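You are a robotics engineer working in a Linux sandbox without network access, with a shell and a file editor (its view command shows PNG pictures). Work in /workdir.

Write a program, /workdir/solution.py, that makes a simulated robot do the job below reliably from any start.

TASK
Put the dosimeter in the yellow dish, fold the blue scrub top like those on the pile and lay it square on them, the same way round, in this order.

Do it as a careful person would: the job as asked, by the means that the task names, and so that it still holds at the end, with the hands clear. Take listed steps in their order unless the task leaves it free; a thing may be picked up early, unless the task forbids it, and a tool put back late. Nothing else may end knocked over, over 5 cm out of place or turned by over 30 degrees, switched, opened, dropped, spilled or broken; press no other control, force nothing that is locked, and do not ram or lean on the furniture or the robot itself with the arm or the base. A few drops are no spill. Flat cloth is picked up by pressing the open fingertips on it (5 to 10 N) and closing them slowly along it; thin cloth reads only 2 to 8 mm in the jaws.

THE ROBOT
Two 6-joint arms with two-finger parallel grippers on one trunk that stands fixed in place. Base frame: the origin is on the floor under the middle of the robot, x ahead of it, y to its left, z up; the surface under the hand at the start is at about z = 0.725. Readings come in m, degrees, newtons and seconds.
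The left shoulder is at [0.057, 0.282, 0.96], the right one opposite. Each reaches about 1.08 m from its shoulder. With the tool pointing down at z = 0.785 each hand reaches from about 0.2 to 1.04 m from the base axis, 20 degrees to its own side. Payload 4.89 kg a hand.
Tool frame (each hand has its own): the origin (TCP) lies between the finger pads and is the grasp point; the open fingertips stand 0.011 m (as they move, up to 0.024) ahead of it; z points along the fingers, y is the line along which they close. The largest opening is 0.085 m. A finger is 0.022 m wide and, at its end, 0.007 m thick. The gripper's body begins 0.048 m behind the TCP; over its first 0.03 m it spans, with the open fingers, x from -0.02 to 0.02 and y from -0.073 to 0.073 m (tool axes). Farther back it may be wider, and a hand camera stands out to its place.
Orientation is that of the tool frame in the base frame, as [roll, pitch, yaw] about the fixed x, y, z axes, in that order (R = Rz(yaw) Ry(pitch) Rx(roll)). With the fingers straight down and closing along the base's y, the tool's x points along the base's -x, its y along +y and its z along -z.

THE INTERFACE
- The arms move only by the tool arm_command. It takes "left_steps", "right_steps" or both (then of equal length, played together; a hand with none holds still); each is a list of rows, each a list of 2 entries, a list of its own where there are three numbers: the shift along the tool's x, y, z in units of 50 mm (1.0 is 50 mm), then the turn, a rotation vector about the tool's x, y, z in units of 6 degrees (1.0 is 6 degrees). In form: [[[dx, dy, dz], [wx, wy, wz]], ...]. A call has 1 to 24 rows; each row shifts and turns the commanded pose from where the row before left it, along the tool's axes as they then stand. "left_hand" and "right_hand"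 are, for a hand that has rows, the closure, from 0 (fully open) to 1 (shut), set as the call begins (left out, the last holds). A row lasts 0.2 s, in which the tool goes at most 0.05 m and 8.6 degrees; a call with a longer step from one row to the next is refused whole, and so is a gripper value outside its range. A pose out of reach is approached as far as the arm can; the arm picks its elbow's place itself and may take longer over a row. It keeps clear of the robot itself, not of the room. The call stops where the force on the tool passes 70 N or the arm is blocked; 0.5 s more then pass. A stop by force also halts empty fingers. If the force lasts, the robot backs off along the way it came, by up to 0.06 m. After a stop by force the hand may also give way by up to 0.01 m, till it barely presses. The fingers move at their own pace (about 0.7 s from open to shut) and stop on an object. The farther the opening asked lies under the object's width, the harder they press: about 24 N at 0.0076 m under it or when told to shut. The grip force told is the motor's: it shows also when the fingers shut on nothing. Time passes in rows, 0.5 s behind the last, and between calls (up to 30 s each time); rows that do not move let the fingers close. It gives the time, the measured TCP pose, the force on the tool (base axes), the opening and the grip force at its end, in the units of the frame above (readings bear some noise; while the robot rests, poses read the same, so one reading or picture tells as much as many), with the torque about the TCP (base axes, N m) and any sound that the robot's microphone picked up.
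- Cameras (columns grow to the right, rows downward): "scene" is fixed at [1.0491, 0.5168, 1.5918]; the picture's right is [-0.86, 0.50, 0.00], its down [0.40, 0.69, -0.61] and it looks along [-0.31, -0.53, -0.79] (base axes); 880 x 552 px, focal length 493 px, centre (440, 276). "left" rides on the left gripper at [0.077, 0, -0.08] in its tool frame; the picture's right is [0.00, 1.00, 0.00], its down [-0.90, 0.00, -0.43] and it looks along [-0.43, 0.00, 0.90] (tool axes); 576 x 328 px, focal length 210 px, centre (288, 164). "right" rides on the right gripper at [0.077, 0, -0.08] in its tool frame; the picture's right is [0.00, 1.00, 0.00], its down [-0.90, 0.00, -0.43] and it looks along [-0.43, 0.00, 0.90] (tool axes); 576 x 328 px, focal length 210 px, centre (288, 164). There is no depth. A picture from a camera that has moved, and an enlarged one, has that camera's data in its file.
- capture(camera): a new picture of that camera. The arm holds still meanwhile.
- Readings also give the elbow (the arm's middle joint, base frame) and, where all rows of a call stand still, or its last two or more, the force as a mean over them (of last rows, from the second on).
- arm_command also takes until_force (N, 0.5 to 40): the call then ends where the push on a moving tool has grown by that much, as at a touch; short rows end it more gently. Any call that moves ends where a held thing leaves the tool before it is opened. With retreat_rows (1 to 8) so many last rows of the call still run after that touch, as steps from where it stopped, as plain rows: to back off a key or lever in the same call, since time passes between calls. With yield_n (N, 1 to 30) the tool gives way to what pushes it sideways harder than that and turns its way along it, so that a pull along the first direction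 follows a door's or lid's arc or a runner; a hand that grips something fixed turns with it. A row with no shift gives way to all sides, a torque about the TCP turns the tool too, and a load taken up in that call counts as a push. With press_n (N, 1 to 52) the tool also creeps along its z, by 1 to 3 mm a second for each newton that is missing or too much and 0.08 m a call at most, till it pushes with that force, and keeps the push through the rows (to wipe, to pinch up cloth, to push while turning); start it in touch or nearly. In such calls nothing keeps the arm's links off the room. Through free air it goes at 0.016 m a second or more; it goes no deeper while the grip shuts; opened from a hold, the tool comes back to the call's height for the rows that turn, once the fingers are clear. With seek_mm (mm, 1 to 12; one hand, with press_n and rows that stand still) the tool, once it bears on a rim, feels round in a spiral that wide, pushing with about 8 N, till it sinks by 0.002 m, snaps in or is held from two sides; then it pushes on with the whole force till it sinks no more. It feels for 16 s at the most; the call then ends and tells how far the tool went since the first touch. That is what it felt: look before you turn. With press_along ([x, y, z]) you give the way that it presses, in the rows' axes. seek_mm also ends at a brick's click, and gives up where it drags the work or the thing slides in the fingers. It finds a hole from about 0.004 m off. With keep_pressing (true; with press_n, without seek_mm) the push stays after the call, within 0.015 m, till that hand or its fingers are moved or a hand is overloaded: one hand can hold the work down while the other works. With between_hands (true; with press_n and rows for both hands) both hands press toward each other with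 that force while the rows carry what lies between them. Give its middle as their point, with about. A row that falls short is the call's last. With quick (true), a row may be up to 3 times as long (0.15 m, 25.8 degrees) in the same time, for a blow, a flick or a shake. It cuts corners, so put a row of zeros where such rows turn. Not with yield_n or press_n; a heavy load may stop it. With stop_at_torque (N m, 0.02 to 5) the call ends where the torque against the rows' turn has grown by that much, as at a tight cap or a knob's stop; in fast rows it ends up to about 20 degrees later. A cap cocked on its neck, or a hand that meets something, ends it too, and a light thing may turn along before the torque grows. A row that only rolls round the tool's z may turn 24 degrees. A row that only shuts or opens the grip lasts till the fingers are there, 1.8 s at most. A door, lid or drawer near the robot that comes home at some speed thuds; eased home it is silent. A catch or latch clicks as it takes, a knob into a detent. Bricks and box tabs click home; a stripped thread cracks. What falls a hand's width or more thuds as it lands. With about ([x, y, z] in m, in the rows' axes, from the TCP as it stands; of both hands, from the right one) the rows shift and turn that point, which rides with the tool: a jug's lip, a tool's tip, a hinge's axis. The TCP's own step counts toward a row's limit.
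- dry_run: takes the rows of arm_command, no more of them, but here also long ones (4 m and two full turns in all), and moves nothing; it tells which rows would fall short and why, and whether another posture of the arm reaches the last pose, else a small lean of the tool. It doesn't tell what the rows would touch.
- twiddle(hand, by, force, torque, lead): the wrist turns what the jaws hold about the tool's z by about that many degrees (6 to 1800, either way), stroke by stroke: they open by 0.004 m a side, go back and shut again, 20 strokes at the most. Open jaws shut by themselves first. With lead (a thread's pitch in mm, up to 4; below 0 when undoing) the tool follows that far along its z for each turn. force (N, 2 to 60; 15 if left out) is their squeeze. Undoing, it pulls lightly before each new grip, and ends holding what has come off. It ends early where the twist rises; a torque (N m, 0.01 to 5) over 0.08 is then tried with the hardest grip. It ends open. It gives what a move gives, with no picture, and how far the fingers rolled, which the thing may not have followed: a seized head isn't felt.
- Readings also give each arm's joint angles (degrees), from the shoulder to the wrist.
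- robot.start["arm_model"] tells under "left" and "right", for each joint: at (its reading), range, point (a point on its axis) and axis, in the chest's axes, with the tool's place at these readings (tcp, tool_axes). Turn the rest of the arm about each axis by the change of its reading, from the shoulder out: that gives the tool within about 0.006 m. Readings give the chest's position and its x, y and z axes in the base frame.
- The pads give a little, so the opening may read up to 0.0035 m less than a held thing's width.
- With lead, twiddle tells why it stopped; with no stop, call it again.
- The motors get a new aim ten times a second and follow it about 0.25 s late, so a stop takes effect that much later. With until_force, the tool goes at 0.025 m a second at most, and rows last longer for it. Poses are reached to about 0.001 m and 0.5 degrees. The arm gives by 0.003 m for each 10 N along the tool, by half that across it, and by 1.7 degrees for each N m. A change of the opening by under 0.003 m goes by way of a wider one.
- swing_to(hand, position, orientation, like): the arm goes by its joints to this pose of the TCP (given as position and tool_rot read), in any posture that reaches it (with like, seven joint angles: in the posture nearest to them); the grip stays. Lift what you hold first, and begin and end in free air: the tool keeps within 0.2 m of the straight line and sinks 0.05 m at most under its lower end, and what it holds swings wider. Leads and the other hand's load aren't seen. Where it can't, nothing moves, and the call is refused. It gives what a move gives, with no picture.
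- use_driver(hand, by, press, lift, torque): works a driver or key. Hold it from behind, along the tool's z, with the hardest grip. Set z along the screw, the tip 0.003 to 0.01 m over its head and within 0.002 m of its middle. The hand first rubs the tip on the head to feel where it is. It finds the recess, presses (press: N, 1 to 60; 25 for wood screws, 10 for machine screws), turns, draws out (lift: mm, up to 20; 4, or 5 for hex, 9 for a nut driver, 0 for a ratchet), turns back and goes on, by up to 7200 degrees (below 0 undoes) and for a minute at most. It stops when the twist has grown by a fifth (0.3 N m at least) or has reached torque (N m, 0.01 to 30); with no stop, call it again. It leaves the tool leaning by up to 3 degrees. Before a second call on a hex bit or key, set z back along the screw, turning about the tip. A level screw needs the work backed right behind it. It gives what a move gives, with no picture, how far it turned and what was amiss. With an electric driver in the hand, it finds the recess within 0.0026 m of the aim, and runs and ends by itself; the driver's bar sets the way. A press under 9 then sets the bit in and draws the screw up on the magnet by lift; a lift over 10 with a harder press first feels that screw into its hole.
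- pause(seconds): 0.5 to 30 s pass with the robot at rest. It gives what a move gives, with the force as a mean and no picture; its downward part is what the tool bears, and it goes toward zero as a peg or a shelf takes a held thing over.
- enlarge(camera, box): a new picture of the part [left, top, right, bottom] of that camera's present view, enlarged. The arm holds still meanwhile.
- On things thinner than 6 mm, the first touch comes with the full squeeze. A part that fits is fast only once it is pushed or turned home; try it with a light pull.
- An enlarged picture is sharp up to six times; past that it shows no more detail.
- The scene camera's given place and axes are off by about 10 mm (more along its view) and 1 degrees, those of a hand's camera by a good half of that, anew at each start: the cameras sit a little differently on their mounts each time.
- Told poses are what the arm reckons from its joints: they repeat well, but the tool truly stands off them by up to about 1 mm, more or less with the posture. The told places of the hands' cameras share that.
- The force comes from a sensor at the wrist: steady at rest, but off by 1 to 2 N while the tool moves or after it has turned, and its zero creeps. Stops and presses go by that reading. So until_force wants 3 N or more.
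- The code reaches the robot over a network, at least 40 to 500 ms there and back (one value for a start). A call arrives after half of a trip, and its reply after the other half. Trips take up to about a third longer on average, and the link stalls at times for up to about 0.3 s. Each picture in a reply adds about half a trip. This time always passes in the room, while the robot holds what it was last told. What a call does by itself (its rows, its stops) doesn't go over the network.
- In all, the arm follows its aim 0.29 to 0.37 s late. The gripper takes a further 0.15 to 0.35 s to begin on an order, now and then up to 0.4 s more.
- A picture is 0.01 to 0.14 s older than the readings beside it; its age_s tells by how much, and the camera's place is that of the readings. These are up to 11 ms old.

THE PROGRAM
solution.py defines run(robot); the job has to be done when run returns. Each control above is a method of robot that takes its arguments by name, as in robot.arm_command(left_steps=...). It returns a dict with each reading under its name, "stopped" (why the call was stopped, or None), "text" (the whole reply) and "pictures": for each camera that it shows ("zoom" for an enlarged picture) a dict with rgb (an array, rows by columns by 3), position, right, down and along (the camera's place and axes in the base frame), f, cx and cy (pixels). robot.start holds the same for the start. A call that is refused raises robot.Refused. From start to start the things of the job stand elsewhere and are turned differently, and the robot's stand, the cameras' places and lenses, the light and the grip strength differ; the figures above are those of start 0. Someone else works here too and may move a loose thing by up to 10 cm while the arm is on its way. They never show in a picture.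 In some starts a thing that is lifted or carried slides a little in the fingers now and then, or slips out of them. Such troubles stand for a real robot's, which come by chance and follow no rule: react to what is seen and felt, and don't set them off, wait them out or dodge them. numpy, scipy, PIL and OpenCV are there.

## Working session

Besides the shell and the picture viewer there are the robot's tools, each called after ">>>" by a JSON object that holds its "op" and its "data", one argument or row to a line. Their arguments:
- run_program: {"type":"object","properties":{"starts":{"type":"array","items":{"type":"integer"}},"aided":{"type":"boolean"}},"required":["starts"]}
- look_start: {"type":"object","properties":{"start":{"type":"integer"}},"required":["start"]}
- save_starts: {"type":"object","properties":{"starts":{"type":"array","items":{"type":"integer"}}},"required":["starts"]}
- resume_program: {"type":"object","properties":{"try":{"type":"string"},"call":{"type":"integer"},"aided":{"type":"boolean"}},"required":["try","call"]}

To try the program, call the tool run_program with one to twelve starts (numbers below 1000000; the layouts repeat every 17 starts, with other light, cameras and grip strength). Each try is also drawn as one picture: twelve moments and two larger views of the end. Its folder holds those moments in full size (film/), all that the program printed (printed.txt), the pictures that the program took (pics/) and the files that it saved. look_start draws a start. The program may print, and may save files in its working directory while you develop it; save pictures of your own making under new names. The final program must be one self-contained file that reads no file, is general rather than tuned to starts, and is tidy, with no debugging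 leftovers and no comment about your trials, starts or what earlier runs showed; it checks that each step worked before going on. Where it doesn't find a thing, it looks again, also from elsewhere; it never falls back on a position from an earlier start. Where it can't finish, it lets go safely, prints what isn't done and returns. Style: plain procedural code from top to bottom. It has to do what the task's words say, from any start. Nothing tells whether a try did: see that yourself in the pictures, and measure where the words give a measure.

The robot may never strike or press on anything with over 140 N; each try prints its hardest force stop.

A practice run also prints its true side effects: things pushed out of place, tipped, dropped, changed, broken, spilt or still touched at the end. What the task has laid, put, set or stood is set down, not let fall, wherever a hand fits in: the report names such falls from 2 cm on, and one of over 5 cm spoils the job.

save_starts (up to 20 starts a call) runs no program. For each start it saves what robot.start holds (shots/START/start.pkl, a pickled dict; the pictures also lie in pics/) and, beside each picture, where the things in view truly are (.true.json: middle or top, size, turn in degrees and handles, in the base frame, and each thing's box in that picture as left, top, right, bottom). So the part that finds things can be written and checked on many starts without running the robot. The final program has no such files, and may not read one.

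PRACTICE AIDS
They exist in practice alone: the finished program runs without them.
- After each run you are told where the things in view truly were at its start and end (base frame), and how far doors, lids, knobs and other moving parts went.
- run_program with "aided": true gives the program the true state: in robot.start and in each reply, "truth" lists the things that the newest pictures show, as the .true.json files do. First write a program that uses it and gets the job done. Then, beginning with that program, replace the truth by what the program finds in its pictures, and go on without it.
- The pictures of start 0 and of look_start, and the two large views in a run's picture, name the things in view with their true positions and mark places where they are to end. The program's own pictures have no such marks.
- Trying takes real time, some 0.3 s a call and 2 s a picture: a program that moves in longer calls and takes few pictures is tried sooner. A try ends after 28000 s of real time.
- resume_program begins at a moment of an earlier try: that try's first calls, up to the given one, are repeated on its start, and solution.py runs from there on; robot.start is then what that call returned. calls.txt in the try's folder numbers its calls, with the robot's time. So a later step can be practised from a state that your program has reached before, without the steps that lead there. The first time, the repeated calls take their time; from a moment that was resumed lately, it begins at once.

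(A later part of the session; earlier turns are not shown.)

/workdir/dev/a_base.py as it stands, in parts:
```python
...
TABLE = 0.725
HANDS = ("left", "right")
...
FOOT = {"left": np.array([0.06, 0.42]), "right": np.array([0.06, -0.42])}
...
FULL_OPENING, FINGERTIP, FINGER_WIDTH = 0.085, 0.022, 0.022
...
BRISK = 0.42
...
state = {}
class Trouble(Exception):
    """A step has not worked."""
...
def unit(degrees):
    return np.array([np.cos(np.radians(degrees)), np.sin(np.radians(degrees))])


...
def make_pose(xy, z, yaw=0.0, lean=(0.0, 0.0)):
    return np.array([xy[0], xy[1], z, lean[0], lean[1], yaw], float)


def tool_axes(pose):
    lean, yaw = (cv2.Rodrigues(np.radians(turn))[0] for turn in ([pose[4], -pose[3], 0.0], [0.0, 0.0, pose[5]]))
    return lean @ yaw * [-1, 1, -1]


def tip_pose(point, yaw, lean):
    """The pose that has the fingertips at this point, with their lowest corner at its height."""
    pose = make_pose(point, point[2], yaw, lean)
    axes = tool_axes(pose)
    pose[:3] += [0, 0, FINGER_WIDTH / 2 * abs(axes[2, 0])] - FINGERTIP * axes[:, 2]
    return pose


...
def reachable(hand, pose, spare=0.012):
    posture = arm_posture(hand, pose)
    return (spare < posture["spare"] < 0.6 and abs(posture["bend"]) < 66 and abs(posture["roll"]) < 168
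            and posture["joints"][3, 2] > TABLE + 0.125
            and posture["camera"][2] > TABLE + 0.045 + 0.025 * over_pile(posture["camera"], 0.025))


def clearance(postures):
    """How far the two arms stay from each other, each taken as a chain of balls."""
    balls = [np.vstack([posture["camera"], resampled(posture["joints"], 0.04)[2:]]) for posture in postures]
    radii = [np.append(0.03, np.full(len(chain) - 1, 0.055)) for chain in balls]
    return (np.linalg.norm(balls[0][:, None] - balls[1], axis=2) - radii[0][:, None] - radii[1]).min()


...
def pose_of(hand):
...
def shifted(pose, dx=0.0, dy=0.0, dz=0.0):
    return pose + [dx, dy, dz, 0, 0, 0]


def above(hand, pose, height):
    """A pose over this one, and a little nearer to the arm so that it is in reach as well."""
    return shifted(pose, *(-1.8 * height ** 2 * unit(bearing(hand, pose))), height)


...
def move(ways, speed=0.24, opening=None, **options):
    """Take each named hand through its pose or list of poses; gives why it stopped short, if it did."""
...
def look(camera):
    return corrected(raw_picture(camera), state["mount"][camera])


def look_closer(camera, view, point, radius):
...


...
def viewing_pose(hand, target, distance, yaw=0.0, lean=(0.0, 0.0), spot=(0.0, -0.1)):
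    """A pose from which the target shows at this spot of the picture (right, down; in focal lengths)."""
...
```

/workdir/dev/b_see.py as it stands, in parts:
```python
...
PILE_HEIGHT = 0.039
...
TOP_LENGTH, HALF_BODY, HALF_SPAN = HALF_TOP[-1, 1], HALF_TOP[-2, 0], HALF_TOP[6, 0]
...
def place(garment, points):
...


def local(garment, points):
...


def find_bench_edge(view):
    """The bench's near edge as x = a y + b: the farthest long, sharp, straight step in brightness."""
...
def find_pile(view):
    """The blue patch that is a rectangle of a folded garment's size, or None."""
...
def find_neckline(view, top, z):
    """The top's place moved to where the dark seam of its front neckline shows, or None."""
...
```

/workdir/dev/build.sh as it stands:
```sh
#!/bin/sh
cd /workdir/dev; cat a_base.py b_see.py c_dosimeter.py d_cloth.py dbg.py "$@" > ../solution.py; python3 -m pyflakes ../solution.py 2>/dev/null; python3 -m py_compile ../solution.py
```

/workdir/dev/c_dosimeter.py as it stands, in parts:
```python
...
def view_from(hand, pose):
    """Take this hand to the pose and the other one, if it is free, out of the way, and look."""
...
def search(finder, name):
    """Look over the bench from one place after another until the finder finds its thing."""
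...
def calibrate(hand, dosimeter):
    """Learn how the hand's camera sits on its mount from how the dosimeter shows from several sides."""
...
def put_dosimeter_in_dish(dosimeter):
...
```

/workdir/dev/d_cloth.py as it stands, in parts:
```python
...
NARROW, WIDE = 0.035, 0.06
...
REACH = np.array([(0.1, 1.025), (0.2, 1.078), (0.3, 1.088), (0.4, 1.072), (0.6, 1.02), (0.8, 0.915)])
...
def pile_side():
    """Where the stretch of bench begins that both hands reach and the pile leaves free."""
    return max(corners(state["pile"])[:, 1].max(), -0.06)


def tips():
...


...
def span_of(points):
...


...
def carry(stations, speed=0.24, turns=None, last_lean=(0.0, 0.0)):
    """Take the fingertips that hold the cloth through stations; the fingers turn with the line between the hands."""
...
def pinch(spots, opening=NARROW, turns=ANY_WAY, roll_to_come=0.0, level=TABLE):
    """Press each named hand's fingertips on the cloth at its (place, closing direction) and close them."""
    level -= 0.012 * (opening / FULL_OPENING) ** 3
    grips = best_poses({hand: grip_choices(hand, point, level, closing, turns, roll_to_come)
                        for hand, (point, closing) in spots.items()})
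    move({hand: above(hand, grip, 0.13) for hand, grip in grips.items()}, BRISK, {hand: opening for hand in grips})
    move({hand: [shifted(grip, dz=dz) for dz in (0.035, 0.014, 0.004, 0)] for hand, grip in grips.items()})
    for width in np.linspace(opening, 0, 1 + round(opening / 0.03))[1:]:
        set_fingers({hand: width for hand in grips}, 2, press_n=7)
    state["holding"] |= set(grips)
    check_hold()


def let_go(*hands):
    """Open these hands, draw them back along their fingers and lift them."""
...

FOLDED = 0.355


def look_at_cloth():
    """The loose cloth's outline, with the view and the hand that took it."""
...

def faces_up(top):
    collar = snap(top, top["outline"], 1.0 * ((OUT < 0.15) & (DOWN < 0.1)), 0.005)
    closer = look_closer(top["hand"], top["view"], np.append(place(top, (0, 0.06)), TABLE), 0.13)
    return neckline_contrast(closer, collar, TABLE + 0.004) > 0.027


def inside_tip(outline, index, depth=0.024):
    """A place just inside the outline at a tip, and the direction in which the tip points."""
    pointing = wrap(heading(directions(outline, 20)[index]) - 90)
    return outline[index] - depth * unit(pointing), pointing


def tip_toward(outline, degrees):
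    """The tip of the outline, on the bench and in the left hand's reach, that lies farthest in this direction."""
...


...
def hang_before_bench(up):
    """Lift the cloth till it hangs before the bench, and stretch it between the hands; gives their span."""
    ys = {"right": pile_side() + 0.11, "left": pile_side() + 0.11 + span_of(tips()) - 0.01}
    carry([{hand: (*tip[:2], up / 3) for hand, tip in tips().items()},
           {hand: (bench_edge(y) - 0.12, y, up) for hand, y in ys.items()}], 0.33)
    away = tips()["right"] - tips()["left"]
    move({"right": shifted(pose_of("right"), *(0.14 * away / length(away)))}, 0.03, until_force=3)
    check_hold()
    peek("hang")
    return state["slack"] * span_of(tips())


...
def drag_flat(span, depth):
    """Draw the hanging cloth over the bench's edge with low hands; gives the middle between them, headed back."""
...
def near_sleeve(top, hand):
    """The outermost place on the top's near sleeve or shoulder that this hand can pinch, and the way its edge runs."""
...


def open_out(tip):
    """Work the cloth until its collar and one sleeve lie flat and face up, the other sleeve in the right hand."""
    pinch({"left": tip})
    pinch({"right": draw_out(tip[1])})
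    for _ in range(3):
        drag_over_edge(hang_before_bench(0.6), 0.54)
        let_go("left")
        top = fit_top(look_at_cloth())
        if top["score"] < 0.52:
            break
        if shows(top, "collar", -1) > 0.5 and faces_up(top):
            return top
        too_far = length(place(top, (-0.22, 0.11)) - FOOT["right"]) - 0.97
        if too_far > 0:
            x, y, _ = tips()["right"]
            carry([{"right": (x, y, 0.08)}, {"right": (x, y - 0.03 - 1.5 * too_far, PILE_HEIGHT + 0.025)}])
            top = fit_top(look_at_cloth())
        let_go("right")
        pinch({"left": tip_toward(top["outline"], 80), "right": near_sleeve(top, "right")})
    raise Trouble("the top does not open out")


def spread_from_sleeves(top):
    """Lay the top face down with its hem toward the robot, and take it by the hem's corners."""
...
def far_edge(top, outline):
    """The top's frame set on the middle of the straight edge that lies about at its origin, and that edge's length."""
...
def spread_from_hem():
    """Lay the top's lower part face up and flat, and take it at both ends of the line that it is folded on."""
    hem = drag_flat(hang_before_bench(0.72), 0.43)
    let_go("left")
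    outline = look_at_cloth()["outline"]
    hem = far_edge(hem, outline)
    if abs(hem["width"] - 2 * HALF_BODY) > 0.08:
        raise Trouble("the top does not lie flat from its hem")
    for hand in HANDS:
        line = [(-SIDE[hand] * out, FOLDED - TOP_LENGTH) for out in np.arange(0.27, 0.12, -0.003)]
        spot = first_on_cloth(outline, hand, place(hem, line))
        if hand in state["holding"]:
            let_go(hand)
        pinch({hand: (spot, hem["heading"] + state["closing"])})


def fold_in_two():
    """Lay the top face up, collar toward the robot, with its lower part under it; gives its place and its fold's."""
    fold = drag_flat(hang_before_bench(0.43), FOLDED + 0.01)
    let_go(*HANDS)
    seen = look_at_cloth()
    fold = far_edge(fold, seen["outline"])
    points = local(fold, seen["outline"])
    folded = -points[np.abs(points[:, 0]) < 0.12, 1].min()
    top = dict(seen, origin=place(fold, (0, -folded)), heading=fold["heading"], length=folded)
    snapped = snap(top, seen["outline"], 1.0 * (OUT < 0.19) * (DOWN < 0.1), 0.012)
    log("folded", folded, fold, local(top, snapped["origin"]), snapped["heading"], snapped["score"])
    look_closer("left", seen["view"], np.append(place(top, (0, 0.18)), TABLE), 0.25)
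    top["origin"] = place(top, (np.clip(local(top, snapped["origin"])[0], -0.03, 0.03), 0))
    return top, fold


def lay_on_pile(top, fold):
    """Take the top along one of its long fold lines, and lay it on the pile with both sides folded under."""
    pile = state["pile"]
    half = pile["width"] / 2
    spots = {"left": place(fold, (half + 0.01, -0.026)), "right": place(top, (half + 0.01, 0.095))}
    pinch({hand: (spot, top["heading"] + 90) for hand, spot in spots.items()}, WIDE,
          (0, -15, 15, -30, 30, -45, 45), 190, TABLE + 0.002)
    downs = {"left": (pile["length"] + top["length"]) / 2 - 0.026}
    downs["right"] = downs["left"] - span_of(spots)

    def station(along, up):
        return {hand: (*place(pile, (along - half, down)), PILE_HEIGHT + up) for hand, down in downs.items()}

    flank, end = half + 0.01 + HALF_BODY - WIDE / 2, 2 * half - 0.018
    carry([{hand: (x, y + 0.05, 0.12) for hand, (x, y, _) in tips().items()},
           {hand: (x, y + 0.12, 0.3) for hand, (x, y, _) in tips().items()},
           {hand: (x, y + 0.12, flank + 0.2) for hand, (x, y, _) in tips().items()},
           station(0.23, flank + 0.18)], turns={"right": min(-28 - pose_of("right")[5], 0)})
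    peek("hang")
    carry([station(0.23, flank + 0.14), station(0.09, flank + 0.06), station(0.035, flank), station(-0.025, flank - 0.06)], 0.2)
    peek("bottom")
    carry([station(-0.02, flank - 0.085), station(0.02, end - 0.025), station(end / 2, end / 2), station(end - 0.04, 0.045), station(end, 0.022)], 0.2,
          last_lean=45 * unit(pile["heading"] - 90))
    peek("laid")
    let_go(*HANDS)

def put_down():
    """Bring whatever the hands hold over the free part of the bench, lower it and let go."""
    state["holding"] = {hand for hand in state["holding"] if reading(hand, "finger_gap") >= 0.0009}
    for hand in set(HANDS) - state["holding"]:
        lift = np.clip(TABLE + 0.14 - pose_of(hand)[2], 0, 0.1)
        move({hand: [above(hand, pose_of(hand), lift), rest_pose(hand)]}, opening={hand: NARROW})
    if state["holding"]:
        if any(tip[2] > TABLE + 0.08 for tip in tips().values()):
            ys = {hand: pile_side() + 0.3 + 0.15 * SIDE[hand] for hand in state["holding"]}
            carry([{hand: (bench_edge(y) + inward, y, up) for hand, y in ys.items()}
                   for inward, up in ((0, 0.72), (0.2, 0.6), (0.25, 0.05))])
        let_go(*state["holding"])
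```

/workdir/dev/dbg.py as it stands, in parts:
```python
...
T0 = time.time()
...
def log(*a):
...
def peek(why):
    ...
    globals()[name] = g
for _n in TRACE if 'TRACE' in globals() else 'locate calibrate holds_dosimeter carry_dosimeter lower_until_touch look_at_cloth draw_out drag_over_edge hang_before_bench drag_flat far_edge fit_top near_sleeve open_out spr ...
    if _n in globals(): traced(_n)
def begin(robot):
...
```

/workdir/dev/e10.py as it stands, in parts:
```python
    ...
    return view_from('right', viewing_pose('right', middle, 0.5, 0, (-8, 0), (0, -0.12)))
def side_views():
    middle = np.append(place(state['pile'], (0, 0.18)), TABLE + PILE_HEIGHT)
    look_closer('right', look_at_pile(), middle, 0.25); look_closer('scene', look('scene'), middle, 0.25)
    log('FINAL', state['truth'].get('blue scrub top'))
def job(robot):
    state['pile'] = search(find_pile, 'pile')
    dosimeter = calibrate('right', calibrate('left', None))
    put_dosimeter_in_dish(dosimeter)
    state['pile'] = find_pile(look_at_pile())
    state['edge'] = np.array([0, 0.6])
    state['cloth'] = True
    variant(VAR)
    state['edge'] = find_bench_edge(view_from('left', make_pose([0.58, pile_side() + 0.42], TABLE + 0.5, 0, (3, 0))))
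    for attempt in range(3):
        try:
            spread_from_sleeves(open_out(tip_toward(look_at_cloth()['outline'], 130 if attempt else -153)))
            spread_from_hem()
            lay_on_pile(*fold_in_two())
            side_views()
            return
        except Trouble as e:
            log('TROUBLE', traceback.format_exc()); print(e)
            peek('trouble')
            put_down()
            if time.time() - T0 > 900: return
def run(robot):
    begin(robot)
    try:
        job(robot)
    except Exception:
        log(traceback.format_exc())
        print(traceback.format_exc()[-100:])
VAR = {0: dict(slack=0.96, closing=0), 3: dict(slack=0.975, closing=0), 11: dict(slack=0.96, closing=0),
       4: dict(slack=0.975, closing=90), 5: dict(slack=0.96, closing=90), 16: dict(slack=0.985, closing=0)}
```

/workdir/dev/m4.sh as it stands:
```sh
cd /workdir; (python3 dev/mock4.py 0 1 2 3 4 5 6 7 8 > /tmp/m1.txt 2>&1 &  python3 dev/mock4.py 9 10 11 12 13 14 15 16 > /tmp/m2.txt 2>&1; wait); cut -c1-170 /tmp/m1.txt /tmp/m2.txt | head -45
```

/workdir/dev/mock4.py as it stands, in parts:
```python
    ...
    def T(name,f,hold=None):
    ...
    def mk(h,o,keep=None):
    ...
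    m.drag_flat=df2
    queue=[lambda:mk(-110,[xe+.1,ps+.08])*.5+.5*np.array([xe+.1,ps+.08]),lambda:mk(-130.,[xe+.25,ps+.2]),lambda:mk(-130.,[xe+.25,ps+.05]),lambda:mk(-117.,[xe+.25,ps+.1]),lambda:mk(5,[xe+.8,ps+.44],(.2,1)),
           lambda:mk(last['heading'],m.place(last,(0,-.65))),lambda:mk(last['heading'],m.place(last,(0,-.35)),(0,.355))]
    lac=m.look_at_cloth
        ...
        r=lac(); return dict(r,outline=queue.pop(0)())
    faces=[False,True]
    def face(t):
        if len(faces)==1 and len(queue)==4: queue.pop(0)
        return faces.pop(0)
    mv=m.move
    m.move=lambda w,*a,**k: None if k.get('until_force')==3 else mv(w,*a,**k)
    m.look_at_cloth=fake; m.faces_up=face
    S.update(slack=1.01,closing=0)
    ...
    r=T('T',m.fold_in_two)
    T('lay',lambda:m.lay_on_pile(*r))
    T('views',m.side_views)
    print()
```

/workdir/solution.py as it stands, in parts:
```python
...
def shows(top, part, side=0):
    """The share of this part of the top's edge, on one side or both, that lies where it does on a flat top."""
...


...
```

```bash
cd /workdir/dev && python3 - <<'EOF'
s=open('a_base.py').read()
s=s.replace('''each taken as a chain of balls."""''','''each taken as a chain of balls from its camera to its shoulder."""''')
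s=s.replace('''    radii = [np.append(0.03, np.full(len(chain) - 1, 0.055)) for chain in balls]
''','''    radii = [np.interp(range(len(chain)), (0, 1, 17, 20), (0.03, 0.055, 0.055, 0.08)) for chain in balls]
''')
open('a_base.py','w').write(s)
s=open('d_cloth.py').read()
s=s.replace('''    move({hand: [shifted(grip, dz=dz) for dz in (0.035, 0.014, 0.004, 0)] for hand, grip in grips.items()})
''','''    stopped = move({hand: [shifted(grip, dz=dz) for dz in (0.035, 0.014, 0.004, 0)] for hand, grip in grips.items()})
    if stopped:
        raise Trouble(f"the fingers do not get down to the cloth: {stopped}")
''')
s=s.replace("FOLDED = 0.355\n","FOLDED, HEM_TO_FOLD = 0.37, 0.285\n")
a=s.index('def faces_up('); b=s.index('def inside_tip(')
s=s[:a]+'''def look_for_neckline(top, z):
    closer = look_closer(top["hand"], top["view"], np.append(place(top, (0, 0.07)), z), 0.14)
    return find_neckline(closer, top, z)


'''+s[b:]
s=s.replace('''        if shows(top, "collar", -1) > 0.5 and faces_up(top):''','''        if look_for_neckline(top, TABLE + 0.004):''')
s=s.replace('''        pinch({"left": tip_toward(top["outline"], 80), "right": near_sleeve(top, "right")})
''','''        pinch({"right": near_sleeve(top, "right")})
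        x, y, _ = tips()["right"]
        carry([{"right": (x + 0.1, y - 0.18, 0.1)}])
        pinch({"left": tip_toward(look_at_cloth()["outline"], 70)})
''')
s=s.replace('''    peek("hang")
    return state["slack"] * span_of(tips())''','''    return 0.97 * span_of(tips())''')
s=s.replace("FOLDED - TOP_LENGTH) for out","-HEM_TO_FOLD) for out").replace('''hem["heading"] + state["closing"])''','''hem["heading"])''')
a=s.index('def fold_in_two('); b=s.index('def put_down(')
s=s[:a]+'''def fold_in_two():
    """Lay the top face up, collar toward the robot, with its lower part under it; gives its fold's place."""
    fold = drag_flat(hang_before_bench(0.44), FOLDED + 0.015)
    let_go(*HANDS)
    return fold


def measure_folded(fold):
    """The half folded top's place by its neckline, and the place of its fold."""
    seen = look_at_cloth()
    fold = far_edge(fold, seen["outline"])
    top = look_for_neckline(dict(seen, origin=place(fold, (0, -FOLDED)), heading=fold["heading"]), TABLE + 0.012)
    if top is None:
        raise Trouble("the collar does not show on the half folded top")
    aside, down = local(fold, top["origin"])
    log("folded", aside, down, fold)
    if abs(aside) > 0.035 or abs(down + FOLDED) > 0.03 or abs(fold["width"] - 2 * HALF_BODY - 0.02) > 0.06:
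        raise Trouble("the top is not folded straight")
    return dict(top, length=-down), fold


# ---------------------------------------------------------------- the pile

def look_at_pile():
    middle = np.append(place(state["pile"], (0, state["pile"]["length"] / 2)), TABLE + PILE_HEIGHT)
    return view_from("right", viewing_pose("right", middle, 0.5, 0, (-8, 0), (0, -0.12)))


def push_pile(distance):
    """Slide the pile to its left, or to its right if the distance is negative, by its lowest garment."""
    pile, side = state["pile"], np.sign(distance)

    def pose(inward):
        point = place(pile, (side * (inward - pile["width"] / 2 - 0.005), pile["length"] / 2 + 0.005))
        return tip_pose(np.append(point, TABLE - 0.006), pile["heading"] - 90 * side, 25 * unit(pile["heading"] + 90 * side))

    first, last = pose(-0.014), pose(abs(distance))
    move({"right": [shifted(pose(-0.04), dz=0.14), shifted(pose(-0.03), dz=0.04)]}, BRISK, {"right": FULL_OPENING})
    if not move({"right": [shifted(first, dz=0.025), first]}, 0.04, until_force=4):
        move({"right": last}, 0.05)
    back = shifted(pose_of("right"), *(pose(-0.012) - pose(0))[:2])
    move({"right": [back, shifted(back, *(-0.1 * tool_axes(back)[:, 2]))]}, 0.1)
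    state["pile"] = dict(pile, origin=place(pile, (distance, 0)))


def bring_pile_in_reach():
    """Look where the pile is, and slide it toward the left hand until that reaches over its right edge."""
    for _ in range(4):
        pile = state["pile"] = find_pile(look_at_pile()) or state["pile"]
        shifts = np.arange(0, 0.4, 0.005)
        corner = place(pile, np.outer(shifts, (1, 0)) + (-pile["width"] / 2 - 0.015, pile["length"] - 0.02))
        lacking = shifts[np.argmax(np.linalg.norm(corner - FOOT["left"], axis=1) < 1.08)]
        if lacking == 0:
            return
        state.setdefault("pile's place", pile["origin"])
        push_pile(lacking + 0.015)
    raise Trouble("the pile does not come into the left hand's reach")


def put_pile_back():
    if "pile's place" in state:
        push_pile(local(state["pile"], state["pile's place"])[0])


def lay_on_pile(top, fold):
    """Take the top along one of its long fold lines, and lay it on the pile with both sides folded under."""
    pile = state["pile"]
    half = pile["width"] / 2
    spots = {"left": place(fold, (half + 0.01, -0.026)), "right": place(top, (half + 0.01, 0.085))}
    pinch({hand: (spot, top["heading"] + 90) for hand, spot in spots.items()}, WIDE,
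          (0, -15, 15, -30, 30, -45, 45), 190, TABLE + 0.002)
    downs = {"left": (pile["length"] + top["length"]) / 2 - 0.026}
    downs["right"] = downs["left"] - span_of(spots)

    def station(along, up):
        return {hand: (*place(pile, (along - half, down)), PILE_HEIGHT + up) for hand, down in downs.items()}

    flank, end = half + 0.01 + HALF_BODY - WIDE / 2, 2 * half - 0.021
    carry([{hand: (x, y + 0.05, 0.12) for hand, (x, y, _) in tips().items()},
           {hand: (x, y + 0.12, 0.3) for hand, (x, y, _) in tips().items()},
           {hand: (x, y + 0.12, flank + 0.2) for hand, (x, y, _) in tips().items()},
           station(0.23, flank + 0.18)], turns={"right": min(-28 - pose_of("right")[5], 0)})
    peek("hang")
    carry([station(0.23, flank + 0.14), station(0.1, flank + 0.06), station(0.047, flank), station(-0.013, flank - 0.06)], 0.2)
    peek("bottom")
    carry([station(-0.008, flank - 0.085), station(0.025, end - 0.022), station(end / 2, end / 2), station(end - 0.04, 0.045), station(end, 0.022)], 0.2,
          last_lean=45 * unit(pile["heading"] - 90))
    peek("laid")
    let_go(*HANDS)


'''+s[b:]
open('d_cloth.py','w').write(s)
s=open('dbg.py').read()
s=s.replace("fold_in_two put_down faces_up neckline_contrast","fold_in_two measure_folded push_pile put_down look_for_neckline")
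open('dbg.py','w').write(s)
open('e11.py','w').write('''
def side_views():
    middle = np.append(place(state['pile'], (0, 0.18)), TABLE + PILE_HEIGHT)
    view = look_closer('right', look_at_pile(), middle, 0.25); look_closer('scene', look('scene'), middle, 0.25)
    find_neckline(view, state['pile'], TABLE + 0.055)
    log('FINAL', state['truth'].get('blue scrub top'))
    here = pose_of('right')
    for dy in (0.07, -0.07):
        look_closer('right', view_from('right', shifted(here, dy=dy)), middle, 0.25)
def job(robot):
    state['pile'] = search(find_pile, 'pile')
    dosimeter = calibrate('right', calibrate('left', None))
    put_dosimeter_in_dish(dosimeter)
    state['pile'] = find_pile(look_at_pile())
    state['edge'] = np.array([0, 0.6])
    state['cloth'] = True
    state['edge'] = find_bench_edge(view_from('left', make_pose([0.58, pile_side() + 0.42], TABLE + 0.5, 0, (3, 0))))
    for toward in (-153, -90, 130):
        try:
            spread_from_sleeves(open_out(tip_toward(look_at_cloth()['outline'], toward)))
            spread_from_hem()
            fold = fold_in_two()
            bring_pile_in_reach()
            lay_on_pile(*measure_folded(fold))
            side_views()
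            if "pile's place" in state:
                put_pile_back(); find_pile(look_at_pile()); look_closer('scene', look('scene'), np.append(place(state['pile'], (0, 0.18)), TABLE + PILE_HEIGHT), 0.25)
            return
        except Trouble as e:
            log('TROUBLE', traceback.format_exc()); print(e)
            peek('trouble')
            put_down()
            if time.time() - T0 > 1300: return
def run(robot):
    begin(robot)
    try:
        job(robot)
    except Exception:
        log(traceback.format_exc())
        print(traceback.format_exc()[-100:])
''')
s=open('mock4.py').read()
s=s.replace("def face(t):","def face(t,z):").replace("faces=[False,True]","faces=[False,True,True]").replace("return faces.pop(0)","return t if faces.pop(0) else None").replace("m.faces_up=face","m.look_for_neckline=face")
s=s.replace("if len(faces)==1 and len(queue)==4: queue.pop(0)","if len(faces)==2 and len(queue)==4: queue.pop(0)")
s=s.replace("lambda:mk(-117.,[xe+.25,ps+.1]),","lambda:mk(-117.,[xe+.25,ps+.1]),lambda:mk(-117.,[xe+.25,ps+.1]),").replace("(0,-.35)),(0,.355)","(0,-.36)),(0,.37)")
s=s.replace("""    T('lay',lambda:m.lay_on_pile(*r))
    T('views',m.side_views)""","""    m.find_pile=lambda v:None
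    T('push',m.bring_pile_in_reach)
    T('lay',lambda:m.lay_on_pile(*m.measure_folded(r)))
    T('views',m.side_views); T('back',m.put_pile_back)""")
open('mock4.py','w').write(s)
EOF
grep -n "def look_at_pile" e*.py d_cloth.py; sh build.sh e11.py; cd ..; sh dev/m4.sh
```

```text
e10.py:2:def look_at_pile():
e5.py:2:def look_at_pile():
e7.py:2:def look_at_pile():
e8.py:2:def look_at_pile():
e9.py:2:def look_at_pile():
d_cloth.py:303:def look_at_pile():
== layout 0 xe 0.61 ps -0.06 open 81/2.0 S0 30/0.8 [0.41 168]S180 32/0.5 [0.38 176]T 11/0.3 push 3/0.0 lay 35/1.1   UNREACH 71 right (0, [0.79, -0.16, 1.16, -4.12, 0.98, 
views 6/0.1 back 0/0.0 
== layout 1 xe 0.61 ps -0.06 open 81/2.1 S0 30/0.7 [0.41 168]S180 31/0.7 [0.38 176]T 11/0.4 push 3/0.0 lay 34/1.1 views 6/0.2 back 0/0.0 
== layout 2 xe 0.56 ps 0.05 open 81/2.4 S0 31/1.1 [0.40 168]S180 31/0.8 [0.38 173]T 11/0.5 push 3/0.0 lay 34/1.6 views 6/0.1 back 0/0.0 
== layout 3 xe 0.56 ps -0.06 open 80/2.9 S0 30/1.1 [0.43 178]S180 32/0.7 [0.39 180]T 11/0.4 push 2/0.0 lay 35/1.6 views 6/0.2 back 0/0.0 
== layout 4 xe 0.56 ps 0.05 open 81/3.2 S0 31/1.2 [0.40 168]S180 31/0.8 [0.38 174]T 11/0.5 push 3/0.0 lay 34/1.5 views 6/0.2 back 0/0.0 
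== layout 5 xe 0.61 ps -0.05 open 81/3.1 S0 30/1.1 [0.41 168]S180 31/0.8 [0.38 175]T 11/0.5 push 3/0.0 lay 34/2.0 views 6/0.2 back 0/0.0 
== layout 6 xe 0.61 ps -0.06 open 81/3.1 S0 30/1.1 [0.41 168]S180 32/0.8 [0.38 176]T 11/0.5 push 3/0.0 lay 35/1.8 views 6/0.2 back 0/0.0 
== layout 7 xe 0.56 ps -0.06 open 80/2.8 S0 30/1.1 [0.43 178]S180 32/0.8 [0.39 180]T 11/0.4 push 17/0.1 lay 35/1.7 views 6/0.2 back 12/0.0 
== layout 8 xe 0.56 ps 0.00 open 80/3.2 S0 31/1.2 [0.43 169]S180 31/0.7 [0.39 180]T 11/0.4 push 3/0.0 lay 32/1.4 views 6/0.2 back 0/0.0 
== layout 9 xe 0.56 ps -0.06 open 80/2.9 S0 30/1.1 [0.43 178]S180 32/0.7 [0.39 180]T 11/0.4 push 15/0.1 lay 35/1.9 views 6/0.2   UNREACH 78 right (9, [0.93, -0.07, 0.78, 
  UNREACH 79 right (6, [0.93, -0.09, 0.74, -2.18, -24.9, 85.0], {'spare': -0.051, 'bend': 22.826, 'roll': -64.506, 'joints': [[0.926, -0.09, 0.744], [0.935, 0.012, 0.963]
  UNREACH 80 right (6, [0.92, -0.15, 0.74, -2.18, -24.9, 85.0], {'spare': -0.019, 'bend': 23.433, 'roll': -68.352, 'joints': [[0.92, -0.154, 0.744], [0.929, -0.052, 0.963
  UNREACH 81 right (5, [0.93, -0.1, 0.83, -2.18, -24.9, 85.0], {'spare': -0.053, 'bend': 22.922, 'roll': -65.075, 'joints': [[0.925, -0.1, 0.834], [0.934, 0.002, 1.054], 
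back 10/0.0 
== layout 10 xe 0.61 ps -0.00 open 82/3.3 S0 30/1.2 [0.38 168]S180 31/0.8 [0.38 168]T 11/0.5 push 3/0.0 lay 37/1.2 views 6/0.1 back 0/0.0 
== layout 11 xe 0.66 ps -0.03 open 82/2.2 S0 31/0.8 [0.35 168]S180 31/0.5 [0.35 168]T 11/0.3 push 3/0.0 lay 37/1.3 views 6/0.2 back 0/0.0 
== layout 12 xe 0.56 ps 0.06 open 82/2.5 S0 31/1.3 [0.40 168]S180 31/0.8 [0.38 172]T 11/0.3 push 2/0.0 lay 34/1.0 views 6/0.2 back 0/0.0 
== layout 13 xe 0.56 ps -0.06 open 80/2.9 S0 30/1.1 [0.43 178]S180 32/0.8 [0.39 180]T 11/0.5 push 18/0.1 lay 35/1.9 views 6/0.2 back 13/0.0 
== layout 14 xe 0.61 ps 0.02 open 82/3.6 S0 31/1.4 [0.37 168]S180 31/0.9 [0.37 168]T 11/0.5 push 3/0.0 lay 36/2.0   UNREACH 71 right (0, [0.79, -0.09, 1.16, -0.44, 2.61, 
views 6/0.3 back 0/0.0 
== layout 15 xe 0.56 ps 0.06 open 82/3.5 S0 31/1.2 [0.40 168]S180 31/0.8 [0.38 173]T 11/0.5 push 3/0.0 lay 35/1.6 views 6/0.2 back 0/0.0 
== layout 16 xe 0.56 ps 0.07 open 82/3.2 S0 31/1.1 [0.39 168]S180 31/0.6 [0.38 170]T 11/0.4 push 2/0.0 lay 33/1.3 views 6/0.2 back 0/0.0 
```

```bash
cd /workdir/dev && python3 - <<'EOF'
s=open('d_cloth.py').read()
a=s.index('def push_pile('); b=s.index('def put_pile_back(')
s=s[:a]+'''def push_pile(distance):
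    """Slide the pile to its left, or to its right if the distance is negative, by its lowest garment."""
    pile, side = state["pile"], np.sign(distance)
    way = unit(pile["heading"] + 90 * side)
    point = place(pile, (-side * (pile["width"] / 2 + 0.009), pile["length"] / 2 + 0.005))
    for ahead in range(0, 22, 3):
        z = TABLE - 0.001 + 0.6 * WIDE * np.radians(ahead)
        touch = tip_pose(np.append(point, z), pile["heading"] - 90 * side, 22 * way + ahead * unit(pile["heading"]))
        if reachable("right", shifted(touch, *(-0.02 * way))) and reachable("right", shifted(touch, *(abs(distance) * way))):
            break
    first = shifted(touch, *(-0.014 * way))
    over = shifted(first, *(-0.008 * way), 0.035)
    move({"right": [above("right", shifted(over, *(-0.02 * way)), 0.12), over]}, opening={"right": WIDE})
    if not move({"right": first}, 0.04, until_force=4):
        move({"right": shifted(touch, *(abs(distance) * way))}, 0.05)
    back = shifted(pose_of("right"), *(-0.014 * way))
    move({"right": [back, above("right", shifted(back, *(-0.02 * way)), 0.12)]}, 0.1)
    state["pile"] = dict(pile, origin=pile["origin"] + way * max((back - first)[:2] @ way, 0))


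def bring_pile_in_reach():
    """Look where the pile is, and slide it toward the left hand until that reaches its right edge."""
    for _ in range(4):
        pile = state["pile"] = find_pile(look_at_pile()) or state["pile"]
        shifts = np.arange(0, 0.4, 0.005)
        corner = place(pile, np.outer(shifts, (1, 0)) + (0.022 - pile["width"] / 2, pile["length"] - 0.023))
        lacking = shifts[np.argmax(np.linalg.norm(corner - FOOT["left"], axis=1) < REACH[:, 1].max())]
        if lacking == 0:
            return
        state.setdefault("pile's place", pile["origin"])
        push_pile(lacking + 0.035)
    raise Trouble("the pile does not come into the left hand's reach")


'''+s[b:]
open('d_cloth.py','w').write(s)
s=open('e11.py').read()
s=s.replace("for dy in (0.07, -0.07):\n        look_closer('right', view_from('right', shifted(here, dy=dy)), middle, 0.25)","for dx, dy in ((-0.03, 0.08), (-0.03, -0.08)):\n        look_closer('right', view_from('right', shifted(here, dx, dy)), middle, 0.25)")
open('e11.py','w').write(s)
EOF
sh build.sh e11.py; cd ..; python3 dev/mock4.py 7 9 13 | cut -c1-200; python3 dev/mock2.py 4 2>&1 | tail -5 | cut -c1-200
```

```text
== layout 7 xe 0.56 ps -0.06 open 80/2.3 S0 30/0.6 [0.43 178]S180 32/0.4 [0.39 180]T 11/0.2 push 18/0.0 lay 35/1.1 views 6/0.2 back 13/0.0 
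== layout 9 xe 0.56 ps -0.06 open 80/1.8 S0 30/0.6 [0.43 178]S180 32/0.4 [0.39 180]T 11/0.2 push 2/0.0 lay 35/1.1 views 6/0.1 back 0/0.0 
== layout 13 xe 0.56 ps -0.06 open 80/2.5 S0 30/0.6 [0.43 178]S180 32/0.4 [0.39 180]T 11/0.2 push 19/0.0 lay 35/1.0 views 6/0.1 back 13/0.0 
start 4
the right hand cannot reach [0.83 0.34 0.72]
the right hand cannot reach [0.83 0.34 0.72]
the right hand cannot reach [0.83 0.34 0.72]
 t 144.8
```

>>> {"op": "run_program", "data": {
  "starts": [24,30,26,38,19,31],
  "aided": true
}}

```text
start 24: the program ran to its end; ended at 192 s after 99 calls; force stops 0; side effects: none; picture: runs/014_start24/film.png
truly, at the start (base frame, m): dosimeter middle [0.713, -0.181, 0.733], turned -144.0 degrees; dosimeter dish top [0.761, -0.737, 0.729], turned -102.0 degrees; blue scrub top middle [0.86, 0.034, 0.764], its own corners (two of the hem, then the upper outer ends) [[0.731, 0.061, 0.727], [0.812, 0.047, 0.727], [0.856, -0.035, 0.726], [0.765, 0.144, 0.726]], the middle of its top edge [0.981, 0.04, 0.727], 14% lying open; folded blue scrub top middle [0.822, -0.468, 0.754], turned -95.0 degrees; folded blue scrub top middle [0.827, -0.471, 0.734], turned -98.0 degrees
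truly, at the end (base frame, m): dosimeter middle [0.761, -0.737, 0.737], turned 172.0 degrees; dosimeter dish top [0.761, -0.737, 0.729], turned -102.0 degrees; blue scrub top middle [0.771, 0.294, 0.743], its own corners (two of the hem, then the upper outer ends) [[0.635, 0.176, 0.753], [0.59, 0.04, 0.728], [0.804, 0.042, 0.74], [0.849, 0.612, 0.741]], the middle of its top edge [0.835, 0.321, 0.727], 37% lying open
the cloth could not be carried: stopped in row 5 (left hand): the arm was blocked; the commanded pose is now the measured one
the cloth could not be carried: stopped in row 3 (left hand): the arm was blocked; the commanded pose is now the measured one
the cloth could not be carried: stopped in row 4 (left hand): the arm was blocked; the commanded pose is now the measured one

start 30: the program ran to its end; ended at 153 s after 98 calls; force stops 0; side effects: none; picture: runs/014_start30/film.png
truly, at the start (base frame, m): dosimeter middle [0.765, -0.252, 0.733], turned 4.0 degrees; dosimeter dish top [0.671, -0.76, 0.729], turned -99.0 degrees; blue scrub top middle [0.847, 0.021, 0.764], its own corners (two of the hem, then the upper outer ends) [[0.732, 0.086, 0.727], [0.805, 0.048, 0.727], [0.822, -0.044, 0.726], [0.79, 0.154, 0.726]], the middle of its top edge [0.964, -0.01, 0.727], 14% lying open; folded blue scrub top middle [0.828, -0.489, 0.754], turned -93.0 degrees; folded blue scrub top middle [0.833, -0.49, 0.734], turned -96.0 degrees
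truly, at the end (base frame, m): dosimeter middle [0.671, -0.759, 0.737], turned -39.0 degrees; dosimeter dish top [0.671, -0.76, 0.729], turned -99.0 degrees; blue scrub top middle [0.746, 0.286, 0.741], its own corners (two of the hem, then the upper outer ends) [[0.665, 0.201, 0.731], [0.595, 0.078, 0.727], [0.674, 0.066, 0.726], [0.923, 0.606, 0.71]], the middle of its top edge [0.799, 0.305, 0.738], 33% lying open
the cloth could not be carried: stopped in row 6 (left hand): the arm was blocked (forearm on something outside); the commanded pose is now the measured one
the cloth could not be carried: stopped in row 4 (left hand): the arm was blocked; the commanded pose is now the measured one
the cloth could not be carried: stopped in row 4 (left hand): the arm was blocked; the commanded pose is now the measured one

start 26: the program ran to its end; ended at 371 s after 162 calls; force stops 0; side effects: none; picture: runs/014_start26/film.png
truly, at the start (base frame, m): dosimeter middle [0.644, -0.092, 0.733], turned 65.0 degrees; dosimeter dish top [0.66, -0.578, 0.729], turned -56.0 degrees; blue scrub top middle [0.893, 0.21, 0.764], its own corners (two of the hem, then the upper outer ends) [[0.771, 0.26, 0.727], [0.848, 0.232, 0.727], [0.877, 0.143, 0.726], [0.82, 0.335, 0.726]], the middle of its top edge [1.014, 0.194, 0.727], 14% lying open
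truly, at the end (base frame, m): dosimeter middle [0.661, -0.577, 0.737], turned 28.0 degrees; dosimeter dish top [0.66, -0.578, 0.729], turned -56.0 degrees; blue scrub top middle [0.892, -0.313, 0.776], its own corners (two of the hem, then the upper outer ends) [[1.052, -0.26, 0.768], [1.037, -0.393, 0.766], [0.943, -0.284, 0.766], [0.926, -0.33, 0.769]], the middle of its top edge [1.063, -0.325, 0.766], 28% lying open; folded blue scrub top middle [0.912, -0.308, 0.754], turned -95.0 degrees; folded blue scrub top middle [0.917, -0.31, 0.734], turned -97.0 degrees

start 38: the program ran to its end; ended at 281 s after 146 calls; force stops 0; side effects: none; picture: runs/014_start38/film.png
truly, at the start (base frame, m): dosimeter middle [0.672, 0.161, 0.733], turned -41.0 degrees; dosimeter dish top [0.657, -0.351, 0.729], turned -74.0 degrees; blue scrub top middle [0.86, 0.448, 0.764], its own corners (two of the hem, then the upper outer ends) [[0.731, 0.475, 0.727], [0.812, 0.461, 0.727], [0.856, 0.378, 0.726], [0.766, 0.558, 0.726]], the middle of its top edge [0.982, 0.453, 0.727], 14% lying open
truly, at the end (base frame, m): dosimeter middle [0.656, -0.35, 0.737], turned -77.0 degrees; dosimeter dish top [0.657, -0.351, 0.729], turned -74.0 degrees; blue scrub top middle [0.777, -0.095, 0.775], its own corners (two of the hem, then the upper outer ends) [[0.915, -0.077, 0.766], [0.949, -0.196, 0.766], [0.837, -0.059, 0.765], [0.827, -0.093, 0.782]], the middle of its top edge [0.949, -0.102, 0.768], 29% lying open; folded blue scrub top middle [0.786, -0.095, 0.754], turned -92.0 degrees; folded blue scrub top middle [0.791, -0.095, 0.734], turned -95.0 degrees

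start 19: the program ran to its end; ended at 264 s after 132 calls; force stops 0; side effects: none; picture: runs/014_start19/film.png
truly, at the start (base frame, m): dosimeter middle [0.772, 0.157, 0.733], turned -120.0 degrees; dosimeter dish top [0.765, -0.341, 0.729], turned -106.0 degrees; blue scrub top middle [0.78, 0.382, 0.764], its own corners (two of the hem, then the upper outer ends) [[0.681, 0.47, 0.727], [0.745, 0.417, 0.727], [0.742, 0.324, 0.726], [0.752, 0.524, 0.726]], the middle of its top edge [0.888, 0.327, 0.727], 14% lying open; folded blue scrub top middle [0.815, -0.097, 0.754], turned -87.0 degrees; folded blue scrub top middle [0.819, -0.09, 0.734], turned -89.0 degrees; yellow dish middle [0.765, -0.341, 0.736], turned -106.0 degrees
truly, at the end (base frame, m): dosimeter middle [0.764, -0.341, 0.737], turned -153.0 degrees; dosimeter dish top [0.765, -0.341, 0.729], turned -106.0 degrees; blue scrub top middle [0.923, 0.403, 0.736], its own corners (two of the hem, then the upper outer ends) [[0.662, 0.604, 0.739], [0.697, 0.133, 0.727], [0.931, 0.114, 0.733], [0.986, 0.756, 0.726]], the middle of its top edge [0.92, 0.432, 0.731], 53% lying open; folded blue scrub top middle [0.815, -0.097, 0.754], turned -87.0 degrees; folded blue scrub top middle [0.819, -0.09, 0.734], turned -89.0 degrees
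the right hand has no hold on the cloth
the top does not open out

start 31: the program ran to its end; ended at 147 s after 121 calls; force stops 0; side effects: none; picture: runs/014_start31/film.png
truly, at the start (base frame, m): dosimeter middle [0.804, 0.18, 0.733], turned -124.0 degrees; dosimeter dish top [0.76, -0.39, 0.729], turned -101.0 degrees; blue scrub top middle [0.948, 0.441, 0.764], its own corners (two of the hem, then the upper outer ends) [[0.828, 0.497, 0.727], [0.904, 0.465, 0.727], [0.928, 0.375, 0.726], [0.881, 0.57, 0.726]], the middle of its top edge [1.067, 0.42, 0.727], 14% lying open
truly, at the end (base frame, m): dosimeter middle [0.791, -0.11, 0.773], turned -129.0 degrees; dosimeter dish top [0.76, -0.39, 0.729], turned -101.0 degrees; blue scrub top middle [0.948, 0.441, 0.764], its own corners (two of the hem, then the upper outer ends) [[0.828, 0.497, 0.727], [0.904, 0.465, 0.727], [0.928, 0.375, 0.726], [0.881, 0.57, 0.726]], the middle of its top edge [1.067, 0.42, 0.727], 14% lying open; folded blue scrub top middle [0.871, -0.14, 0.754], turned -84.0 degrees; folded blue scrub top middle [0.874, -0.131, 0.734], turned -87.0 degrees; yellow dish middle [0.76, -0.39, 0.736], turned -101.0 degrees
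dosimeter does not get into the dish")
<run_path>.Trouble: the dosimeter does not get into the dish
```

```bash
cd /workdir; for s in 24 30; do echo == $s; grep -E "call|TEXT|>> [a-z_]+|<< hang" runs/014_start$s/log.txt | sed -n '/>> open_out/,$p' | cut -c1-215 | grep -v TEXT | head -32; done
```

```text
== 24
[ 102.0   117] >> open_out [array([ 0.765, -0.032]), -155.955]
[ 102.0   117] >> pinch {'left': [array([ 0.765, -0.032]), -155.955]}
[ 105.2   119] call69 7r 3.2s l [0.738, -0.017, 0.878, 0, 0, -66] F[0.2, -0.9, -0.9] g0.0356 {'quick': True} 
[ 108.2   138] call70 6r 3.0s l [0.767, -0.032, 0.752, 1, 0, -66] F[-0.9, 0.2, 12.3] g0.0356  
[ 111.4   183] call71 2r 3.2s l [0.767, -0.032, 0.754, 0, 0, -66] F[0.4, -0.7, 7.3] g0.0043 {'press_n': 7} 
[ 111.4   183] >> draw_out -155.955
[ 116.9   251] call72 21r 5.5s l [0.623, -0.057, 1.538, 66, 1, 140] F[1.2, 3.8, 2.6] g0.0036 {'quick': True} 
[ 123.6   322] call73 24r 6.7s l [0.845, 0.501, 0.884, 0, 0, 140] F[2.7, 2.9, 1.8] g0.0036  
[ 125.5   340] call74 6r 1.9s l [0.885, 0.607, 0.822, 0, 0, 140] F[1.2, 3.0, 1.3] g0.0036  STOP stopped in row 5 (left hand): the arm was blocked; the commanded pose is now the measured one
[ 125.5   340] TROUBLE Traceback (most recent call last):
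[ 125.5   345] >> put_down
[ 128.2   363] call76 2r 2.7s r [0.42, -0.42, 1.085, 0, 0, 0] F[3.1, 0.8, 2.3] g0.0347  
[ 131.6   384] call77 9r 3.4s l [0.867, 0.604, 0.962, 0, 0, 140] F[1.5, 2.2, 1.6] g0.0356  
[ 131.6   384] >> look_at_cloth
[ 135.5   388] call78 10r 3.9s r [0.42, -0.42, 1.085, 0, 0, 0] F[3.0, 0.7, 2.1] g0.0851 l [0.582, 0.361, 1.265, 9, 0, 0] F[-0.4, 0.5, 1.1] g0.0851 {'quick': True} 
[ 135.5   390] >> open_out [array([0.67 , 0.042]), -100.753]
[ 135.5   390] >> pinch {'left': [array([0.67 , 0.042]), -100.753]}
[ 138.5   392] call80 6r 3.0s l [0.646, 0.056, 0.878, 0, 0, -10] F[0.0, -0.4, 0.5] g0.0353 {'quick': True} 
[ 140.7   404] call81 6r 2.2s l [0.672, 0.042, 0.751, 1, 0, -11] F[-0.2, 1.7, 13.1] g0.0364  
[ 143.3   429] call82 2r 2.6s l [0.672, 0.041, 0.753, 0, 0, -11] F[0.2, 1.7, 6.0] g0.0043 {'press_n': 7} 
[ 143.3   429] >> draw_out -100.753
[ 148.1   484] call83 17r 4.8s l [0.631, -0.046, 1.538, 41, -34, -140] F[-2.0, -0.9, -2.1] g0.0040 {'quick': True} 
[ 155.0   558] call84 24r 6.9s l [0.867, 0.564, 0.844, 0, 0, -140] F[-1.7, -2.6, -1.6] g0.0040  
[ 156.5   573] call85 4r 1.5s l [0.883, 0.606, 0.818, 0, -1, -141] F[-1.5, -2.6, -0.9] g0.0040  STOP stopped in row 3 (left hand): the arm was blocked; the commanded pose is now the measured one
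[ 156.5   573] TROUBLE Traceback (most recent call last):
[ 156.5   581] >> put_down
[ 159.3   603] call87 2r 2.8s r [0.42, -0.421, 1.085, 0, 0, 0] F[2.7, 1.1, 2.0] g0.0353  
[ 162.4   622] call88 9r 3.1s l [0.882, 0.606, 0.86, 0, -1, -141] F[-0.8, -1.9, -0.6] g0.0347  STOP stopped in row 8 (left hand): the arm was blocked; the commanded pose is now the measured one
[ 162.4   622] >> look_at_cloth
[ 165.4   625] call89 10r 3.0s r [0.42, -0.42, 1.085, 0, 0, 0] F[3.4, 1.3, 2.0] g0.0848 l [0.58, 0.36, 1.264, 10, 0, 0] F[0.9, 1.6, 0.2] g0.0851 {'quick': True} 
[ 165.4   627] >> open_out [array([0.789, 0.549]), 128.748]
[ 165.4   627] >> pinch {'left': [array([0.789, 0.549]), 128.748]}
== 30
[  65.8    88] >> open_out [array([ 0.738, -0.013]), -168.427]
[  65.8    88] >> pinch {'left': [array([ 0.738, -0.013]), -168.427]}
[  69.0    90] call68 7r 3.2s l [0.716, 0.005, 0.876, 0, 0, -78] F[0.7, -1.3, -1.4] g0.0356 {'quick': True} 
[  71.7   112] call69 6r 2.7s l [0.739, -0.014, 0.753, 1, 0, -78] F[0.8, -0.9, 12.9] g0.0256  
[  77.6   207] call70 2r 5.9s l [0.74, -0.014, 0.754, 0, 0, -78] F[1.1, -1.3, 7.6] g0.0043 {'press_n': 7} 
[  77.6   207] >> draw_out -168.427
[  82.8   268] call71 21r 5.2s l [0.624, -0.057, 1.536, 66, 1, 140] F[1.1, -2.2, 0.4] g0.0036 {'quick': True} 
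[  88.4   329] call72 24r 5.6s l [0.845, 0.501, 0.882, 0, 0, 140] F[-1.7, 2.1, 1.1] g0.0029  
[  90.0   344] call73 6r 1.6s l [0.885, 0.608, 0.82, 0, 0, 140] F[-1.7, 2.3, 1.5] g0.0029  STOP stopped in row 6 (left hand): the arm was blocked (forearm on something outside); the commanded pose is now the measure
[  90.0   344] TROUBLE Traceback (most recent call last):
[  90.0   346] >> put_down
[  91.9   360] call75 2r 1.9s r [0.42, -0.42, 1.085, 0, 0, 0] F[-0.3, -1.0, -0.8] g0.0347  
[  96.0   377] call76 9r 4.1s l [0.867, 0.604, 0.959, 0, 0, 140] F[-1.5, 3.0, 1.2] g0.0347  
[  96.0   377] >> look_at_cloth
[  98.7   381] call77 10r 2.7s r [0.42, -0.421, 1.085, 0, 0, 0] F[0.3, -1.2, -0.8] g0.0848 l [0.58, 0.36, 1.266, 9, 0, 0] F[-0.2, 0.4, -1.0] g0.0851 {'quick': True} 
[  98.7   382] >> open_out [array([0.741, 0.002]), -73.094]
[  98.7   382] >> pinch {'left': [array([0.741, 0.002]), -73.094]}
[ 101.9   385] call79 7r 3.2s l [0.714, 0.019, 0.876, 0, 0, 17] F[-0.4, 0.4, 0.2] g0.0353 {'quick': True} 
[ 103.9   394] call80 6r 2.0s l [0.741, 0.002, 0.75, 0, 0, 17] F[-1.0, 1.2, 8.0] g0.0353  
[ 107.0   424] call81 2r 3.1s l [0.742, 0.002, 0.752, 0, 0, 17] F[-0.5, 0.4, 7.8] g0.0023 {'press_n': 7} 
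[ 107.0   424] >> draw_out -73.094
[ 111.2   476] call82 17r 4.2s l [0.631, -0.041, 1.536, 41, -34, -140] F[1.4, -2.7, -6.3] g0.0020 {'quick': True} 
[ 117.8   543] call83 24r 6.6s l [0.87, 0.561, 0.84, 0, 0, -140] F[1.4, -2.4, -2.2] g0.0020  
[ 119.0   556] call84 4r 1.2s l [0.889, 0.605, 0.811, 0, 0, -140] F[1.8, -3.5, -2.4] g0.0020  STOP stopped in row 4 (left hand): the arm was blocked; the commanded pose is now the measured one
[ 119.0   556] TROUBLE Traceback (most recent call last):
[ 119.0   558] >> put_down
[ 120.9   574] call86 2r 1.9s r [0.42, -0.42, 1.085, 0, 0, 0] F[0.4, -1.2, -1.6] g0.0353  
[ 123.7   592] call87 9r 2.8s l [0.888, 0.605, 0.863, 0, 0, -140] F[1.8, -2.0, -1.9] g0.0353  STOP stopped in row 9 (left hand): the arm was blocked; the commanded pose is now the measured one
[ 123.7   592] >> look_at_cloth
[ 126.4   595] call88 10r 2.7s r [0.42, -0.42, 1.084, 0, 0, 0] F[0.7, -1.5, -1.1] g0.0851 l [0.579, 0.36, 1.263, 9, 0, 0] F[0.4, 0.1, -1.4] g0.0851 {'quick': True} 
[ 126.4   596] >> open_out [array([0.86 , 0.593]), 120.875]
[ 126.4   596] >> pinch {'left': [array([0.86 , 0.593]), 120.875]}
```

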